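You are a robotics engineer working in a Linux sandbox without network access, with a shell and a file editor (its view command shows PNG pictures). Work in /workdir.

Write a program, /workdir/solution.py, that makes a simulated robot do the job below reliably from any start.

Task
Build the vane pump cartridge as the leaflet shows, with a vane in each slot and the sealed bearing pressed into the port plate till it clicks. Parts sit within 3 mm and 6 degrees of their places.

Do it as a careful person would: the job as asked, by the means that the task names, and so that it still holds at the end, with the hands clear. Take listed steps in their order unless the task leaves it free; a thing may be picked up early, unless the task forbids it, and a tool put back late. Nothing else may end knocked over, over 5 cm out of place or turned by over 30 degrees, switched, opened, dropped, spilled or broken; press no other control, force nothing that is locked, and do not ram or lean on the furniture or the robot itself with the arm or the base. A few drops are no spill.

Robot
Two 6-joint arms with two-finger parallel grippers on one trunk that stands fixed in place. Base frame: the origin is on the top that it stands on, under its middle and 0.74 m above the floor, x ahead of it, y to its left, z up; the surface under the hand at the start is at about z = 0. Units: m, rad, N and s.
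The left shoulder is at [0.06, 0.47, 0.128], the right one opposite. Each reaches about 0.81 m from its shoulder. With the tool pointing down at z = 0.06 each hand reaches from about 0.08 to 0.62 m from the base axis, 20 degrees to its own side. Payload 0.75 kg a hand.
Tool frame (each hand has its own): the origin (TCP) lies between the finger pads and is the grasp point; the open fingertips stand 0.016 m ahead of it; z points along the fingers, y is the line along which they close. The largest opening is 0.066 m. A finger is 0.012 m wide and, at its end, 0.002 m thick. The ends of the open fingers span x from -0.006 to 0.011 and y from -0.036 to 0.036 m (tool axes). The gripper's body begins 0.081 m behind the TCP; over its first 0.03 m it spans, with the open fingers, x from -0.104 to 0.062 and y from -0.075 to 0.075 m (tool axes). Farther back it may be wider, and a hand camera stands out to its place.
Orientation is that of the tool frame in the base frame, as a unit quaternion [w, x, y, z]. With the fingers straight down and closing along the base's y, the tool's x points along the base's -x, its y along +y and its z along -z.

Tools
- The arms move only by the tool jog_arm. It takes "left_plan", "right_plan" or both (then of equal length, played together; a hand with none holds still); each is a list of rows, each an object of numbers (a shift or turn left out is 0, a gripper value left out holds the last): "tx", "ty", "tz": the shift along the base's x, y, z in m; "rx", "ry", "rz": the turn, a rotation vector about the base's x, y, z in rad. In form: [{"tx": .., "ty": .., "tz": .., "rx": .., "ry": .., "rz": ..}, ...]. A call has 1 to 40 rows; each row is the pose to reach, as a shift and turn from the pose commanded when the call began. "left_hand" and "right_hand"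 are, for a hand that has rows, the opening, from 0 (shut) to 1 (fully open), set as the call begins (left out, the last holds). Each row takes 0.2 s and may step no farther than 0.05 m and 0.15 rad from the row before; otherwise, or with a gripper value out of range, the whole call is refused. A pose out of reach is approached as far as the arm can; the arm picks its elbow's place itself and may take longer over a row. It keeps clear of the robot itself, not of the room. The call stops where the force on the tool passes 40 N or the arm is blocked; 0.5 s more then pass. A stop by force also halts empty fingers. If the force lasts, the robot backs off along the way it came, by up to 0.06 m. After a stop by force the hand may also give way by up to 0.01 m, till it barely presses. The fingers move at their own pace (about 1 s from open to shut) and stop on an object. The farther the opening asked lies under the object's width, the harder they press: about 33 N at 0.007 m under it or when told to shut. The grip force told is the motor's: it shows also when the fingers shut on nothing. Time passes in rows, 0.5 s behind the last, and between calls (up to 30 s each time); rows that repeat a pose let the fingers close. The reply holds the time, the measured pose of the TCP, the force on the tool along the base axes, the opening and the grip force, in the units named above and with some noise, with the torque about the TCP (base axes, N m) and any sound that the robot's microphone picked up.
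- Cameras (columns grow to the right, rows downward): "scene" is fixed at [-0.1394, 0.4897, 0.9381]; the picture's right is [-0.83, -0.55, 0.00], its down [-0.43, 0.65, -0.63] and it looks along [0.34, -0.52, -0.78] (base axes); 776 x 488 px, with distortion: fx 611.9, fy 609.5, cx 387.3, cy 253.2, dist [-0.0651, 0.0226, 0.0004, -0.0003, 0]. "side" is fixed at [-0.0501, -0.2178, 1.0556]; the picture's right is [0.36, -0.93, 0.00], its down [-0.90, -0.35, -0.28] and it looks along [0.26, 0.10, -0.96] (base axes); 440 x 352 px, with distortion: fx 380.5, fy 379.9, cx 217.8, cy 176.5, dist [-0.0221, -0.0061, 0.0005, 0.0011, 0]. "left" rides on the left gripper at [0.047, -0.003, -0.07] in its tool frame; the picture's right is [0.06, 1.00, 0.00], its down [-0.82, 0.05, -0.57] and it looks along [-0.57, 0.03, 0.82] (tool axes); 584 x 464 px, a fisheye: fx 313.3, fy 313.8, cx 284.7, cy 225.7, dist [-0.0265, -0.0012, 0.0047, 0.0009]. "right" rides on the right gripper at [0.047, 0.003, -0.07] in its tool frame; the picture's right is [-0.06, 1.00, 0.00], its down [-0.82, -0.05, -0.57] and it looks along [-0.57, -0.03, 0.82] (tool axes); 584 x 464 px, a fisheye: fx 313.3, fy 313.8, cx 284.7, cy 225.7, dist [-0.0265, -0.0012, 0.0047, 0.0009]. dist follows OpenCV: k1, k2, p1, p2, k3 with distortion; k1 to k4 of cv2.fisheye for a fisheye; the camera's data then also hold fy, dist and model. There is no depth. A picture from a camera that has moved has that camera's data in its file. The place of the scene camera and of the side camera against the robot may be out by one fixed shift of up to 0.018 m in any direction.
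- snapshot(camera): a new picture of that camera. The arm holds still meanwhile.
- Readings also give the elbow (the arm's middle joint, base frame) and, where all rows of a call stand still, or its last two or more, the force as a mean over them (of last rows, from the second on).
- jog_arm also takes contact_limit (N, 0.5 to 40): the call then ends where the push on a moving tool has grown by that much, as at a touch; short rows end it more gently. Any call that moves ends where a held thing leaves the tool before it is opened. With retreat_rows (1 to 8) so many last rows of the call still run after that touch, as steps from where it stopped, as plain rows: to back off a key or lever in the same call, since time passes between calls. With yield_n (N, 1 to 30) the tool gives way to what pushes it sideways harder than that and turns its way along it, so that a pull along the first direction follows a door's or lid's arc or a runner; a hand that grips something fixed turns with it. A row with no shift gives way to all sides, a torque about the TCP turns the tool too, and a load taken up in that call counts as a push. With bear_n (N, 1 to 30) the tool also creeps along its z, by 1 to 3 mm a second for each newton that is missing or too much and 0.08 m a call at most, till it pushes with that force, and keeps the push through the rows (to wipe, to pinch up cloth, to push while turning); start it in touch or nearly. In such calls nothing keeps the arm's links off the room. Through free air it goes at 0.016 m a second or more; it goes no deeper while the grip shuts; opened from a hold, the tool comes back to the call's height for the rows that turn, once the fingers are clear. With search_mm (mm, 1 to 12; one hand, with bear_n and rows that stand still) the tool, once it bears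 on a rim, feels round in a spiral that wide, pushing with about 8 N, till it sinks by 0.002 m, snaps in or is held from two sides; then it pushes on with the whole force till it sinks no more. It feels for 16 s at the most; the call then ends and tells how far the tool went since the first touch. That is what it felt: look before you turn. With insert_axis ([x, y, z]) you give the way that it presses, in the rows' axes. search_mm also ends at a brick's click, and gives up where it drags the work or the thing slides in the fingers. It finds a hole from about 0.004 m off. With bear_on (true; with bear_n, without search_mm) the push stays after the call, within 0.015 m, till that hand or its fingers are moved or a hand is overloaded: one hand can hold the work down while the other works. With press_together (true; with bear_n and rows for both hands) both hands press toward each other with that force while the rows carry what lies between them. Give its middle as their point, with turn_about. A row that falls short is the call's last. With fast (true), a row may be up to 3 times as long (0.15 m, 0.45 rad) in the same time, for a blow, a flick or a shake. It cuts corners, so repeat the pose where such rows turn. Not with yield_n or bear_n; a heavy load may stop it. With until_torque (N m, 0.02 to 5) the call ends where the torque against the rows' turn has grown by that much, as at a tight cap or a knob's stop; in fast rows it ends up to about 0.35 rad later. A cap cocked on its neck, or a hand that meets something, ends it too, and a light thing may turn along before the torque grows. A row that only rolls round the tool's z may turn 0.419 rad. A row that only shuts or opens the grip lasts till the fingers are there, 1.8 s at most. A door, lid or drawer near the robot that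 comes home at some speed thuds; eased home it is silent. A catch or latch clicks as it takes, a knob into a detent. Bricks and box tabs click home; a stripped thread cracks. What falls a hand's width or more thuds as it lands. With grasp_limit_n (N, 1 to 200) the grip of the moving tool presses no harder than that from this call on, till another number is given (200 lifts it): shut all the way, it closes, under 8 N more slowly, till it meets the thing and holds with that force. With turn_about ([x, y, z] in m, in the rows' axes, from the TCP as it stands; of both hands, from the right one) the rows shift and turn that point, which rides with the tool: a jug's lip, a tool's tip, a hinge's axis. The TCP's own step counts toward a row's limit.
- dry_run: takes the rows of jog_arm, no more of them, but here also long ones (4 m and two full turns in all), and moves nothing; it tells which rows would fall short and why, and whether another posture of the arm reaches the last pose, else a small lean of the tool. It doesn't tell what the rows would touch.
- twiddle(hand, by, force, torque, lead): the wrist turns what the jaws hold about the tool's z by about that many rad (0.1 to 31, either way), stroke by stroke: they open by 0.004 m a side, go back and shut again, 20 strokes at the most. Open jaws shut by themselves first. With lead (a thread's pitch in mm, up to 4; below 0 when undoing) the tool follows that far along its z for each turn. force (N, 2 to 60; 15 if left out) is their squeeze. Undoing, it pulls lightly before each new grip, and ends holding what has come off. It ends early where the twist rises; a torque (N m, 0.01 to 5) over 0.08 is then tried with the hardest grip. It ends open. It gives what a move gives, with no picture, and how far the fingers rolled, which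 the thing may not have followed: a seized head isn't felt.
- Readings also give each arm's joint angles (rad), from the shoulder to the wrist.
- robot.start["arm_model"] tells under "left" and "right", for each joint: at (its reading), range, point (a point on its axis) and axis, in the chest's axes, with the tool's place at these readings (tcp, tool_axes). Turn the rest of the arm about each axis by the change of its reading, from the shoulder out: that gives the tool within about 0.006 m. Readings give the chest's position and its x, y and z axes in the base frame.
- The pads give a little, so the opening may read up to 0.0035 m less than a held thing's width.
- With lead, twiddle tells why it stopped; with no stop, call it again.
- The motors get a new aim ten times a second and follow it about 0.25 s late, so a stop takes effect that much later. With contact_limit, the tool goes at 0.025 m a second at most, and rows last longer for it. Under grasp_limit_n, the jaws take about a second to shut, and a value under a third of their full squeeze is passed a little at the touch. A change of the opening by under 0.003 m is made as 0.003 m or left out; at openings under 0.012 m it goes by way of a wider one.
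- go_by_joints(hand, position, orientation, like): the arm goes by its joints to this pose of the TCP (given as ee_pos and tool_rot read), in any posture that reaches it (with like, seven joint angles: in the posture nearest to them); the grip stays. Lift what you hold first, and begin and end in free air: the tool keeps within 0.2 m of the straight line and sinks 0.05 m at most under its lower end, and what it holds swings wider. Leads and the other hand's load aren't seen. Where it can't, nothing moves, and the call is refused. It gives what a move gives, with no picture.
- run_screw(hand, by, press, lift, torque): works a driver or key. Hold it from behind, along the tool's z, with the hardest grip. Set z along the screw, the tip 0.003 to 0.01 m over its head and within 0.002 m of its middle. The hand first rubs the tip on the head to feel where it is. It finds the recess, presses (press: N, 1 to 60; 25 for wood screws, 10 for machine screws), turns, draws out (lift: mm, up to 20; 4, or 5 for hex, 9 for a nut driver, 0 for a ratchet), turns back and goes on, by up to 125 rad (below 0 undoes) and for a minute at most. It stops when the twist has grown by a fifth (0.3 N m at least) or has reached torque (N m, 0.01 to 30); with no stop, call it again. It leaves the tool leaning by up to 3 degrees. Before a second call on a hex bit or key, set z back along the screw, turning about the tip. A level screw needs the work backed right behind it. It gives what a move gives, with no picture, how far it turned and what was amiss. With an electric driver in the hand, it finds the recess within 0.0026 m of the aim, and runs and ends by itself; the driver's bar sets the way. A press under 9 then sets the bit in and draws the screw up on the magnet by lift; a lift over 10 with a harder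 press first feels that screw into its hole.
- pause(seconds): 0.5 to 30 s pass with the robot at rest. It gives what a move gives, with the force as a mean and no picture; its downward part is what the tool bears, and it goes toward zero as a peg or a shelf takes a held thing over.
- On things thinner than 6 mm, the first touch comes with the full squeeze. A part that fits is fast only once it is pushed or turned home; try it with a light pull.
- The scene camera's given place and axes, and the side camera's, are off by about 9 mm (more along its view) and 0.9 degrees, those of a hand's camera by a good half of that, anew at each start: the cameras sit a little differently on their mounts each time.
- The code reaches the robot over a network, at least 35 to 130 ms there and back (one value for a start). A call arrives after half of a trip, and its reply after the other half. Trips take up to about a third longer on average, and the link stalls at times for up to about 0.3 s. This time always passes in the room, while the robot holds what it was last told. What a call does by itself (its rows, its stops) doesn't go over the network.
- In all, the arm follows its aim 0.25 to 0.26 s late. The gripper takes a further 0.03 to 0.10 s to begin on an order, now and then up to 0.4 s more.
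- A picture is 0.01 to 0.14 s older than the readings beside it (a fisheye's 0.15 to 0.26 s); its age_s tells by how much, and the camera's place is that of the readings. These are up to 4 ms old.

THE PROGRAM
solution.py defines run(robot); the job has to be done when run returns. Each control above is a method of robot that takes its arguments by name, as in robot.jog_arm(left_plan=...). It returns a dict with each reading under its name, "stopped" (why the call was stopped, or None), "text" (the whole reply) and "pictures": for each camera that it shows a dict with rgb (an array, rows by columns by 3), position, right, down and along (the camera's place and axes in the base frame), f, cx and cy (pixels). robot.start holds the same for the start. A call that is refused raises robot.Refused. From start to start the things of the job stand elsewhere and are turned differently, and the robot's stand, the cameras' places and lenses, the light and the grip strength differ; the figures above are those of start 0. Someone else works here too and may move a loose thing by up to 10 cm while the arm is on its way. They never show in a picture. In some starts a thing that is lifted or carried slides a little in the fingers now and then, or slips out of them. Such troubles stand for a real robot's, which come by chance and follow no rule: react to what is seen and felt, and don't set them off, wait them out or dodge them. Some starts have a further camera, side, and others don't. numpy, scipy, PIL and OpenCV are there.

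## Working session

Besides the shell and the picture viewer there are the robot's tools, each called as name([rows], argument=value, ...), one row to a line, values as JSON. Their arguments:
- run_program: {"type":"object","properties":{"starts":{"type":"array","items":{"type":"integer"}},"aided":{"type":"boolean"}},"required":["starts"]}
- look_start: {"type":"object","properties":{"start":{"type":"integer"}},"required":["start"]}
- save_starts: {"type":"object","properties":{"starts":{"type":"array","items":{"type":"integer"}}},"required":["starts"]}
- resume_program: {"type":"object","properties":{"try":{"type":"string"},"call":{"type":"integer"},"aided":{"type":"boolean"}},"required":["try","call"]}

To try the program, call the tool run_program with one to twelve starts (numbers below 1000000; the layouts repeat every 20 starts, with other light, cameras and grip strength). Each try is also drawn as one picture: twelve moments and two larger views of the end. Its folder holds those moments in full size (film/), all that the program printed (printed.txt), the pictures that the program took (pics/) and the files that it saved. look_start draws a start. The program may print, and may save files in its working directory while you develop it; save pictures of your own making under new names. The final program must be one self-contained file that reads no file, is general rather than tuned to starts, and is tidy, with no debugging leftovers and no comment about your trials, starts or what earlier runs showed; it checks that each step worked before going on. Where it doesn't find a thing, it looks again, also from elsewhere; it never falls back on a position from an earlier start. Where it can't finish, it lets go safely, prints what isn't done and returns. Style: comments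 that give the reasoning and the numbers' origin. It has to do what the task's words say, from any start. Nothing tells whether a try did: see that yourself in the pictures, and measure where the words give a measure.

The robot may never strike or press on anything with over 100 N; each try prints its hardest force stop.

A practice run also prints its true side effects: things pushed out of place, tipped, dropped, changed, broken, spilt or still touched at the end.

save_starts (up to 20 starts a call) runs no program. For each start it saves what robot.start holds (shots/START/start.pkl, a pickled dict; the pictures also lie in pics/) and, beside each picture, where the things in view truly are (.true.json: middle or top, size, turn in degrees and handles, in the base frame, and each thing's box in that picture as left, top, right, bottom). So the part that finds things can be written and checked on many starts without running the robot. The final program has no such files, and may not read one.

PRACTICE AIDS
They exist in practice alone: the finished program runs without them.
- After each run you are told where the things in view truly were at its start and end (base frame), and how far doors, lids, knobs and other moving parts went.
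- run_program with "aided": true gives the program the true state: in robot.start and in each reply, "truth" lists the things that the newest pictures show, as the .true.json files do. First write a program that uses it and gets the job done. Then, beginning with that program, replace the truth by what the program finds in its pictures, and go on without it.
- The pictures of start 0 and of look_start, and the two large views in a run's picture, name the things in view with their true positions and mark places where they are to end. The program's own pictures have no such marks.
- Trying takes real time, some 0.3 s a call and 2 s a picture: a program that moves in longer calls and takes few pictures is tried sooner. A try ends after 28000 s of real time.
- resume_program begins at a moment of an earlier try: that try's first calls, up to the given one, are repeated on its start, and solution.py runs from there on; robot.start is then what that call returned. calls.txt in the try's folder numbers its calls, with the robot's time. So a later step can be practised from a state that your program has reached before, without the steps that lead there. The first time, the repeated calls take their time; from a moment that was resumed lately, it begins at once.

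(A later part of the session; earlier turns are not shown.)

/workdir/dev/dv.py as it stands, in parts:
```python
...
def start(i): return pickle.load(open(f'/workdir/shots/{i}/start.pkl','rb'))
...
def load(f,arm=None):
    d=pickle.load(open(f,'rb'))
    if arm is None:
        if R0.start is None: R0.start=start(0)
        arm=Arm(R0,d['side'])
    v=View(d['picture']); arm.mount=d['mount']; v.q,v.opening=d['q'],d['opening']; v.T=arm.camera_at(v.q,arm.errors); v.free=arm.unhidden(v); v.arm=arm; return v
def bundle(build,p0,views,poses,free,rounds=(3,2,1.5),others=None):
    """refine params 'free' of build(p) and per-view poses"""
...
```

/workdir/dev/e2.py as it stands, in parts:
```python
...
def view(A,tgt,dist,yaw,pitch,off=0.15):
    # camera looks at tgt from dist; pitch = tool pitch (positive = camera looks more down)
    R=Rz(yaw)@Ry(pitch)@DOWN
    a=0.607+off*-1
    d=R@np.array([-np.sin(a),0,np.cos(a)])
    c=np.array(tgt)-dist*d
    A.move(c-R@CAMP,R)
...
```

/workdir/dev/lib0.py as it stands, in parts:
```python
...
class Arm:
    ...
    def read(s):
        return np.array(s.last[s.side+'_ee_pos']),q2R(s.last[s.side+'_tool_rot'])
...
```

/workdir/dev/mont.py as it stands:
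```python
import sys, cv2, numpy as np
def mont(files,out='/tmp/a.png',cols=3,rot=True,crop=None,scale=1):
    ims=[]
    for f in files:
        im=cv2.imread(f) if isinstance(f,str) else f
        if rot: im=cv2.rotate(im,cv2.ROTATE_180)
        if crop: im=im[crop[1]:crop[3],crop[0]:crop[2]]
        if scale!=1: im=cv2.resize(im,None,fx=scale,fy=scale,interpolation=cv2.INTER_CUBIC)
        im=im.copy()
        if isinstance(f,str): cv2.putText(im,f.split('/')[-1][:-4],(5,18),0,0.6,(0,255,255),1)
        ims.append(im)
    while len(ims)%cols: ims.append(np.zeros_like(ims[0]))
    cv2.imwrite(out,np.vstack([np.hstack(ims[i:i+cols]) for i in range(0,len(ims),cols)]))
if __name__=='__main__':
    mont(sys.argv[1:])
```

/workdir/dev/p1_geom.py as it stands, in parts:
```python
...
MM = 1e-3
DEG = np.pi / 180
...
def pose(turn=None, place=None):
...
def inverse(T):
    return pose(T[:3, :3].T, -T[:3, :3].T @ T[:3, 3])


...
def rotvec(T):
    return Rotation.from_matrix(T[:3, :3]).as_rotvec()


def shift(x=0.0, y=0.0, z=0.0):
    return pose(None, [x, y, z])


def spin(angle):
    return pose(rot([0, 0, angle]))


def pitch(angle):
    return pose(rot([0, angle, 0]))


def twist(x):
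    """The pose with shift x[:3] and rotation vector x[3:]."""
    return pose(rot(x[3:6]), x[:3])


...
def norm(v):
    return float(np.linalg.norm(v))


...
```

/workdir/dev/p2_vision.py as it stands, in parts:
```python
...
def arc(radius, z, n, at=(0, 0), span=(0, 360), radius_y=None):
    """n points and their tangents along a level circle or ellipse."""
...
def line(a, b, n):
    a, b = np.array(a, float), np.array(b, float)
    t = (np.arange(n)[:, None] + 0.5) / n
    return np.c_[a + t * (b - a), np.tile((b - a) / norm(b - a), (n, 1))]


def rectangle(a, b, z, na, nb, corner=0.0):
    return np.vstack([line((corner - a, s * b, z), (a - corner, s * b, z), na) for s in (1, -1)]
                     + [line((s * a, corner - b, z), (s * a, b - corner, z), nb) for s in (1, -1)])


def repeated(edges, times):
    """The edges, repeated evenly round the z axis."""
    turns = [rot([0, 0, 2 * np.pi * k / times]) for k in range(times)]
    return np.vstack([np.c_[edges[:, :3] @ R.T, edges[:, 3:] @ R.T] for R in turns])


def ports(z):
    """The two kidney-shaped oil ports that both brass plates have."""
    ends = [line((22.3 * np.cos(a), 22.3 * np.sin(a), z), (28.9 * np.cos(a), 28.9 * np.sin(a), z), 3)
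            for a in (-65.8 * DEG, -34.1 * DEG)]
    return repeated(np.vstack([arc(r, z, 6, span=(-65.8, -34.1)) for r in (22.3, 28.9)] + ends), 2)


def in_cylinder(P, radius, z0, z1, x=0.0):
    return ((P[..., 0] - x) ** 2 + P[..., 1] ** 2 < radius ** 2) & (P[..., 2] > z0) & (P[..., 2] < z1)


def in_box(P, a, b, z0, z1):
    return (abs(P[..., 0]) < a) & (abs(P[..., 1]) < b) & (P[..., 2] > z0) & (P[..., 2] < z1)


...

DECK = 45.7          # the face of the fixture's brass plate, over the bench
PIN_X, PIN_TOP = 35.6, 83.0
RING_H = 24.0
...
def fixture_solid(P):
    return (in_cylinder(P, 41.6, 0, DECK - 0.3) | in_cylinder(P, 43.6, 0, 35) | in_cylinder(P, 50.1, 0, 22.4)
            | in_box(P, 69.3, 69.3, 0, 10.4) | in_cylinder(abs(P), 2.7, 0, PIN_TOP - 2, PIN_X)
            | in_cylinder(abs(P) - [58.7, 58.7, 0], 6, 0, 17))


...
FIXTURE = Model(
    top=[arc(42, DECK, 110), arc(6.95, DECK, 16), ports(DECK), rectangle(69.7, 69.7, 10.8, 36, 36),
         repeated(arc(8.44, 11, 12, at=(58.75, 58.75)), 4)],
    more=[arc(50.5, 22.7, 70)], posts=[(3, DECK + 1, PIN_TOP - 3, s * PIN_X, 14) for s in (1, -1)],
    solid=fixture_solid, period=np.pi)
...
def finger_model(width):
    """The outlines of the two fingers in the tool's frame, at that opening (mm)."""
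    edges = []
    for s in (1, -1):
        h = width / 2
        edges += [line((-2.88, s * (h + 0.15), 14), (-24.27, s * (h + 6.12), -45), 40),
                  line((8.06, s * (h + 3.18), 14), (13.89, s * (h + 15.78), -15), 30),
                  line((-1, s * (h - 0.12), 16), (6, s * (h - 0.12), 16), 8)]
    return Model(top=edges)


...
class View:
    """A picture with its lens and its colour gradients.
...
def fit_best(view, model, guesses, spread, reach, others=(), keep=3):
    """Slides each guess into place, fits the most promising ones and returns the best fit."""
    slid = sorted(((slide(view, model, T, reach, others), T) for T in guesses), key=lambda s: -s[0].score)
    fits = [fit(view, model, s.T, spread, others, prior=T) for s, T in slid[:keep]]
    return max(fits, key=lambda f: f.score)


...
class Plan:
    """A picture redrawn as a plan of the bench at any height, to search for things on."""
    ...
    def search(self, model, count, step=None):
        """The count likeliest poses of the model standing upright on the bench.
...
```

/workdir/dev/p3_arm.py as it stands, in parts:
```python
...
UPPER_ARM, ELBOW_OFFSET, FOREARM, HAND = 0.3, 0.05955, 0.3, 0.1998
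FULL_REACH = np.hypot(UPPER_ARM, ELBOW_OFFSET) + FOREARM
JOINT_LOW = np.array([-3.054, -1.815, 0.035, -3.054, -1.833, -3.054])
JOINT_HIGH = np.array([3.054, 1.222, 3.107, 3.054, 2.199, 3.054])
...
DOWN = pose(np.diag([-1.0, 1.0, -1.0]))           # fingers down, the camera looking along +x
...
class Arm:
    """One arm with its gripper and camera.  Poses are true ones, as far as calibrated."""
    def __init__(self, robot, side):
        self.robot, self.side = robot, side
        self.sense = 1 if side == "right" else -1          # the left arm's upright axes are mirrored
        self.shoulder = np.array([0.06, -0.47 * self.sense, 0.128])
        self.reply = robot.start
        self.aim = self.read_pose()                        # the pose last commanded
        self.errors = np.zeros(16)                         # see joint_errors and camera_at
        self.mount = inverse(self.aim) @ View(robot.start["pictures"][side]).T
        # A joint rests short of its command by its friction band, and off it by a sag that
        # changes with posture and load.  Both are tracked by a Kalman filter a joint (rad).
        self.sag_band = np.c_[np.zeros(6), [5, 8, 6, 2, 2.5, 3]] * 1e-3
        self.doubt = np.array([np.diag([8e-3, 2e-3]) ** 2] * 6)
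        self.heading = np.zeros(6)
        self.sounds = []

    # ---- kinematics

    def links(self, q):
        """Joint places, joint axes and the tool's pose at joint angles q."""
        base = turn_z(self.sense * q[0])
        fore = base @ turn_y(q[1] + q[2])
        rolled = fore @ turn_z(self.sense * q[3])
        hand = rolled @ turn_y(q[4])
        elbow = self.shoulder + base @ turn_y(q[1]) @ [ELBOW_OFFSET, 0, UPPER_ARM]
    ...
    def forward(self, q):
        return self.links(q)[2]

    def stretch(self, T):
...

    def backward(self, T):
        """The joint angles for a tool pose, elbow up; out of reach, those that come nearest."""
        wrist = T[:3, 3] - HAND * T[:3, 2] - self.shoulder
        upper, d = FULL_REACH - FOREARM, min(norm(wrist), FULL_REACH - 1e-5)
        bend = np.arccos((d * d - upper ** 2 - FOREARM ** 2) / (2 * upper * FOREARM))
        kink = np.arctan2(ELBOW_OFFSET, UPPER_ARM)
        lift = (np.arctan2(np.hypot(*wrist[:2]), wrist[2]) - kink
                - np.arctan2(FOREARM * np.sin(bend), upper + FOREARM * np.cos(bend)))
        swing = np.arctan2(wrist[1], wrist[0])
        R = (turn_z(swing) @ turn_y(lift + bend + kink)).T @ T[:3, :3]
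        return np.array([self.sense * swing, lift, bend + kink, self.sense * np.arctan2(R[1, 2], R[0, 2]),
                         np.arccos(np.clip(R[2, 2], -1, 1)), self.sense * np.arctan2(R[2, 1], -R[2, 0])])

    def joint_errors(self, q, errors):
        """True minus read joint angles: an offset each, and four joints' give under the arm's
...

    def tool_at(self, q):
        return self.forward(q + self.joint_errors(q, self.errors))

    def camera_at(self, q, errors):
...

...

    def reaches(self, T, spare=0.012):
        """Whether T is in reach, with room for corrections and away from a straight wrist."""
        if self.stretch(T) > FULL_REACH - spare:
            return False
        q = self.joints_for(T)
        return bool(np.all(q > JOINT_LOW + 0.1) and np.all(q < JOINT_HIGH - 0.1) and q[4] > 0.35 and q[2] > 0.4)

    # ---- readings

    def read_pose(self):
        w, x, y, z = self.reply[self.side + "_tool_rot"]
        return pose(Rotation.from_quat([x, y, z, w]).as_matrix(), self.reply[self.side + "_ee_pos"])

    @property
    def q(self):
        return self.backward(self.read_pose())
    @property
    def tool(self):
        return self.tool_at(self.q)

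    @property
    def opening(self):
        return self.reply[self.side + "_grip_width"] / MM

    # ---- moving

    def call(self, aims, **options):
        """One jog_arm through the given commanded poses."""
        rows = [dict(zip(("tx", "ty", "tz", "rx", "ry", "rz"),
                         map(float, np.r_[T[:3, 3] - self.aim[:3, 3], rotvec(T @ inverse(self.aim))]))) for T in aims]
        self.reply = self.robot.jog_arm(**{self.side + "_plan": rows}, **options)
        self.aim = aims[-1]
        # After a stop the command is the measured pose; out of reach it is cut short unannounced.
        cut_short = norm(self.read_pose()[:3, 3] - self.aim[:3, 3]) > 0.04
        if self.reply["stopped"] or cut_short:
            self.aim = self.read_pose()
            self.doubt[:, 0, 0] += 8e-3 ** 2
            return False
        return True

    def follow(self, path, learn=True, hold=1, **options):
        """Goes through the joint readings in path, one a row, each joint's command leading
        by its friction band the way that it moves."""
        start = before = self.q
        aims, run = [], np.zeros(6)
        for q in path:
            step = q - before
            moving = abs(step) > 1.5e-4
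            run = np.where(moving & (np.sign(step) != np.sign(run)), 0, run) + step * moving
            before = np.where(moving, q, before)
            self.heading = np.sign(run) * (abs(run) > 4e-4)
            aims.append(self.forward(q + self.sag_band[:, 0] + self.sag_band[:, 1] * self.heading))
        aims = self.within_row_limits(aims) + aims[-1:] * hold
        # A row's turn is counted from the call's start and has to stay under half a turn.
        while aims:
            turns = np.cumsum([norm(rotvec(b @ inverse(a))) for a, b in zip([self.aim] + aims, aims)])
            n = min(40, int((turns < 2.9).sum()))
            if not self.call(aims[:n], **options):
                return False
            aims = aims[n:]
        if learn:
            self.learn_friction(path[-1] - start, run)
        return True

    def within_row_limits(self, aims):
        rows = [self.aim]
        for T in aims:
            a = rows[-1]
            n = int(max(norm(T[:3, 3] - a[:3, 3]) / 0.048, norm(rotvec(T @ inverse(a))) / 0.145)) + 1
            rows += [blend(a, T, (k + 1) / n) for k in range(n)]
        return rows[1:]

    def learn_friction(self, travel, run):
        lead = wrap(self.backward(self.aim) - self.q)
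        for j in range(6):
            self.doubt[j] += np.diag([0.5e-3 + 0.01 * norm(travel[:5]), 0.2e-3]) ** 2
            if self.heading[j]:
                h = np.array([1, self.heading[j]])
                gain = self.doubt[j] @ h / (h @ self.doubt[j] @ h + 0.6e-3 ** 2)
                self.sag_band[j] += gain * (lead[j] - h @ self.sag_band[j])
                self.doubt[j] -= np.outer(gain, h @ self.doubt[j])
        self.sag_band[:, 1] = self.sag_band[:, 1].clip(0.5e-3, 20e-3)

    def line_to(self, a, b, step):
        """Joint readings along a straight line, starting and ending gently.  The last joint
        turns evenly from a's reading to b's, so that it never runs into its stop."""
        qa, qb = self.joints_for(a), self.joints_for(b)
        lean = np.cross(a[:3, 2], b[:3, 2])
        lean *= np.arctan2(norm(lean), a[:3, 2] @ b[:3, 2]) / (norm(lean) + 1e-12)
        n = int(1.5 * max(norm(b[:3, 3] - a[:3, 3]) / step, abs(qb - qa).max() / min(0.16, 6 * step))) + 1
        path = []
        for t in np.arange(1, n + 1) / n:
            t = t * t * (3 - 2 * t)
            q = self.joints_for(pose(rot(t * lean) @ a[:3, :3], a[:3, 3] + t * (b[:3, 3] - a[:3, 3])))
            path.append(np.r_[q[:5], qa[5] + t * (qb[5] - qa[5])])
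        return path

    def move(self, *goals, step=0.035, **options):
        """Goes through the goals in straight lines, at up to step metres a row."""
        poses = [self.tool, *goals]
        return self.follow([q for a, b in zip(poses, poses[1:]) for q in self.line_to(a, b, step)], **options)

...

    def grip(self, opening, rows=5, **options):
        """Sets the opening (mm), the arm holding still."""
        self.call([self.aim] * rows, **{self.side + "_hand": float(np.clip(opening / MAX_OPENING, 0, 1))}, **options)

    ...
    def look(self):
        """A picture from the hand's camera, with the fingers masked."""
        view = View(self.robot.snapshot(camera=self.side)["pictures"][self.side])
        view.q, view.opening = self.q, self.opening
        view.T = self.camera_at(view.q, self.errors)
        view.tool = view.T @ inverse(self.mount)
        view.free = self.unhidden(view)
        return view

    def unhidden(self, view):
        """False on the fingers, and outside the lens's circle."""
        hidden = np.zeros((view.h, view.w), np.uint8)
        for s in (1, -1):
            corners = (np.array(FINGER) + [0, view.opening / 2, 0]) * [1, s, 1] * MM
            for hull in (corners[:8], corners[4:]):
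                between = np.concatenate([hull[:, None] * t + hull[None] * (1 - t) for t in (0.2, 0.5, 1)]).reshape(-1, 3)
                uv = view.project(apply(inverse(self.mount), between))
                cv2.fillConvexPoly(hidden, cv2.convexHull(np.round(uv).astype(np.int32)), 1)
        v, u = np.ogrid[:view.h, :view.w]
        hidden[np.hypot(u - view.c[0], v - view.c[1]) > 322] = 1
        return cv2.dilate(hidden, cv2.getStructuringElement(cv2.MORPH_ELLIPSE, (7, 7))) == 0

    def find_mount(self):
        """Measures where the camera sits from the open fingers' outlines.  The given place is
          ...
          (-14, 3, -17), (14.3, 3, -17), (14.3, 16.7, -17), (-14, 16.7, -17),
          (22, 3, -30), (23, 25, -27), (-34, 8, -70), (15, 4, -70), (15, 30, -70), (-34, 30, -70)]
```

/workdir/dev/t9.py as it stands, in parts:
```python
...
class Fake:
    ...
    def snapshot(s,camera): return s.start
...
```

View /tmp/a.png

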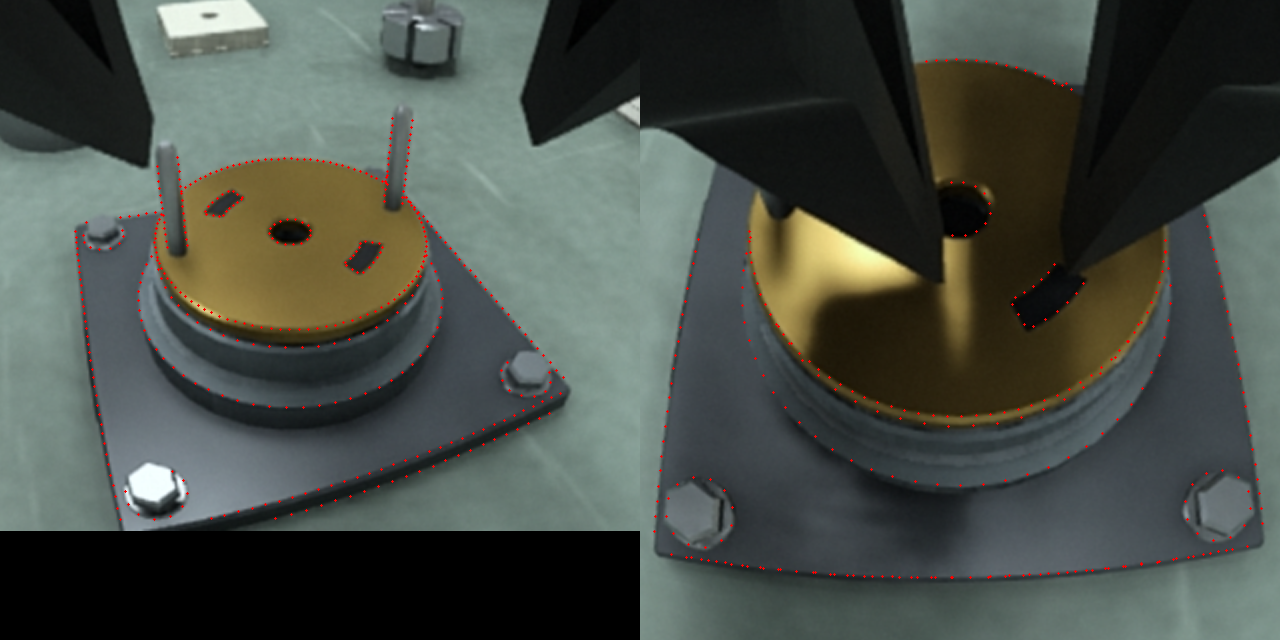

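```bash
cd /workdir/dev; python - <<'E'
s=open('p2_vision.py').read()
s=s.replace("DECK = 45.7 ","DECK = 48.0 ").replace("PIN_X, PIN_TOP = 35.6, 83.0","PIN_X, PIN_TOP = 35.5, 85.0")
s=s.replace("""in_cylinder(P, 41.6, 0, DECK - 0.3) | in_cylinder(P, 43.6, 0, 35) | in_cylinder(P, 50.1, 0, 22.4)
            | in_box(P, 69.3, 69.3, 0, 10.4)""","""in_cylinder(P, 41.6, 0, DECK - 0.6) | in_cylinder(P, 43.6, 0, 37) | in_cylinder(P, 50.1, 0, 23.5)
            | in_box(P, 69.5, 69.5, 0, 11.7)""").replace("6, 0, 17))","6, 0, 19))")
s=s.replace("""    top=[arc(42, DECK, 110), arc(6.95, DECK, 16), ports(DECK), rectangle(69.7, 69.7, 10.8, 36, 36),
         repeated(arc(8.44, 11, 12, at=(58.75, 58.75)), 4)],
    more=[arc(50.5, 22.7, 70)], posts""","""    top=[arc(42, DECK - 0.3, 110), arc(6.4, DECK - 1, 16), ports(DECK), rectangle(69.9, 69.9, 12.05, 36, 36, 3),
         repeated(arc(8.45, 12.45, 12, at=(58.75, 58.75)), 4)],
    more=[arc(50.6, 23.9, 70), arc(42, 40.15, 60), rectangle(70, 70, 0.9, 30, 30, 3)],
    posts""")
s=s.replace("""        h = width / 2
        edges += [line((-2.88, s * (h + 0.15), 14), (-24.27, s * (h + 6.12), -45), 40),
                  line((8.06, s * (h + 3.18), 14), (13.89, s * (h + 15.78), -15), 30),""","""        h = 1.023 * width / 2           # touching the deck shows the readings to be that much small
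        edges += [line((-3.0, s * (h + 0.15), 14), (-24.9, s * (h + 6.26), -46.4), 40),
                  line((8.2, s * (h + 3.25), 14), (14.15, s * (h + 16.14), -15.7), 30),""")
open('p2_vision.py','w').write(s)

s=open('p3_arm.py').read()
a=s.index("        # A joint rests short"); b=s.index("    # ---- kinematics")
s=s[:a]+"""        self.lead = np.zeros(6)                            # command minus reading when coming down, a joint

"""+s[b:]
s=s.replace("min(norm(wrist), FULL_REACH - 1e-5)","min(norm(wrist), FULL_REACH - 0.002)")
a=s.index("    def tool_at("); b=s.index("    # ---- readings")
s=s[:a]+'''    def tool_at(self, q, errors=None):
        errors = self.errors if errors is None else errors
        return self.forward(q + self.joint_errors(q, errors)) @ twist(errors[10:])

    def joints_for(self, T):
        """The readings at which the tool is truly at T."""
        q = self.backward(T @ inverse(twist(self.errors[10:])))
        return q - self.joint_errors(q - self.joint_errors(q, self.errors), self.errors)

    def reaches(self, T):
        """Whether T is in reach, with room for corrections and away from a straight wrist."""
        if self.stretch(T) > FULL_REACH - 0.008:
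            return False
        q = self.joints_for(T)
        return bool(np.all(q > JOINT_LOW + 0.1) and np.all(q < JOINT_HIGH - 0.1) and q[4] > 0.35 and q[2] > 0.5)

    def pulled_in(self, T):
        """T, or if it is out of reach the nearest pose at its height that is not."""
        wrist = T[:3, 3] - HAND * T[:3, 2] - self.shoulder
        keep = np.sqrt((FULL_REACH - 0.014) ** 2 - wrist[2] ** 2) / norm(wrist[:2])
        return shift(*(min(keep - 1, 0) * wrist[:2])) @ T

'''+s[b:]
s=s.replace("see joint_errors and camera_at","see joint_errors and tool_at")
a=s.index("    # ---- moving"); b=s.index("    def within_row_limits")
s=s[:a]+'''    # ---- moving

    def take_command(self):
        """Commands the present pose outright, as rows only count from the last command."""
        self.aim = self.read_pose()
        self.reply = self.robot.go_by_joints(
            hand=self.side, position=self.reply[self.side + "_ee_pos"],
            orientation=self.reply[self.side + "_tool_rot"], like=self.reply[self.side + "_joint angles"])

    def call(self, aims, **options):
        """One jog_arm through the given commanded poses; False if it ended early."""
        rows = [dict(zip(("tx", "ty", "tz", "rx", "ry", "rz"),
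                         map(float, np.r_[T[:3, 3] - self.aim[:3, 3], rotvec(T @ inverse(self.aim))]))) for T in aims]
        self.reply = self.robot.jog_arm(**{self.side + "_plan": rows}, **options)
        self.aim = aims[-1]
        if self.reply["stopped"]:
            self.aim = self.read_pose()
            return False
        if any("out of reach" in key for key in self.reply):
            self.take_command()
            return False
        return True

    def follow(self, path, hold=0, **options):
        """Goes through the joint readings in path, one a row."""
        aims = self.within_row_limits([self.forward(q + self.lead) for q in path])
        aims += aims[-1:] * hold
        # A row's turn is counted from the call's start and has to stay under half a turn.
        while aims:
            turns = np.cumsum([norm(rotvec(b @ inverse(a))) for a, b in zip([self.aim] + aims, aims)])
            n = min(40, int((turns < 2.9).sum()))
            if not self.call(aims[:n], **options):
                return False
            aims = aims[n:]
        return True

'''+s[b:]
a=s.index("    def learn_friction"); b=s.index("    def line_to")
s=s[:a]+s[b:]
a=s.index("    def move("); b=s.index("    def grip(")
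s=s[:a]+'''    def move(self, *goals, step=0.04, hold=1, **options):
        """Goes through the goals in straight lines, at up to step metres a row."""
        poses = [self.tool, *goals]
        return self.follow([q for a, b in zip(poses, poses[1:]) for q in self.line_to(a, b, step)], hold, **options)

'''+s[b:]
s=s.replace("""        view.T = self.camera_at(view.q, self.errors)
        view.tool = view.T @ inverse(self.mount)
""","""        view.arm, view.T = self, self.tool @ self.mount
""")
s=s.replace("[0, view.opening / 2, 0]) * [1, s, 1] * MM","[0, 1.023 * view.opening / 2, 0]) * [1, s, 1] * MM")
s=s.replace("(23, 25, -27)","(24, 29, -26)")
open('p3_arm.py','w').write(s)
s=open('dv.py').read().replace("v.T=arm.camera_at(v.q,arm.errors)","v.T=arm.tool_at(v.q)@arm.mount"); open('dv.py','w').write(s)
E
cat > e8.py <<'E'

import pickle, time
np.set_printoptions(suppress=True,precision=2,linewidth=170)
def keep(robot,arm,name):
    r=robot.snapshot(camera=arm.side); p=r['pictures'][arm.side]
    pickle.dump(dict(picture=p,side=arm.side,q=arm.q,opening=arm.opening,mount=arm.mount),open(name+'.pkl','wb'))
    return View(p)
def eye_pose(arm,target,yaw,down,dist):
    R=spin(yaw)@pitch(-(down-21)*DEG)@DOWN
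    ray=R[:3,:3]@np.array([-np.sin(21*DEG),0,np.cos(21*DEG)])
    return pose(R[:3,:3],np.array(target)-dist*ray-R[:3,:3]@arm.mount[:3,3])
def run(robot):
    best=None
    for cam in ('scene','side'):
        if cam in robot.start['pictures']:
            v=View(robot.start['pictures'][cam])
            for T in Plan(v,(0.1,-0.3),(0.5,0.35)).search(FIXTURE,3,5):
                f=fit_best(v,FIXTURE,[T,T@spin(np.pi/2)],(20,20,20,1,1,5),3)
                if best is None or f.score>best.score: best=f
    X=np.r_[best.T[:2,3],.04]; print(X,best.score)
    for side in ('right','left'):
        arm=Arm(robot,side); s=arm.sense; print(arm.find_mount(),arm.mount[:3,3]/MM); arm.take_command()
        for k,(x,y,yaw,lean) in enumerate([(.28,-.41,90,0),(.28,-.24,90,0),(.2,-.16,15,20),(.28,-.08,90,0)]):
            T=shift(x,y*s,.28)@spin(yaw*s*DEG)@pitch(-lean*DEG)@DOWN
            print(k,arm.reaches(T),arm.move(T,hold=2)); keep(robot,arm,f'sweep_{side}{k}')
        h=np.arctan2(*(X-arm.shoulder)[1::-1])
        for k,(dy,down,dist) in enumerate([(45,25,.23),(0,15,.21),(-45,25,.23),(0,50,.26)]):
            for more in range(0,45,5):
                T=eye_pose(arm,X,h+s*dy*DEG,down+more,dist+more*.002)
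                if arm.reaches(T) and T[2,3]>.135: break
            else: print('no view',k); continue
            print(k,more,T[:3,3],arm.move(T,hold=2)); keep(robot,arm,f'cal_{side}{k}')
        arm.move(shift(.3,-.47*s,.27)@DOWN)
E
cat p1_geom.py p2_vision.py p3_arm.py e8.py > ../solution.py
```

```text
(no output)
```

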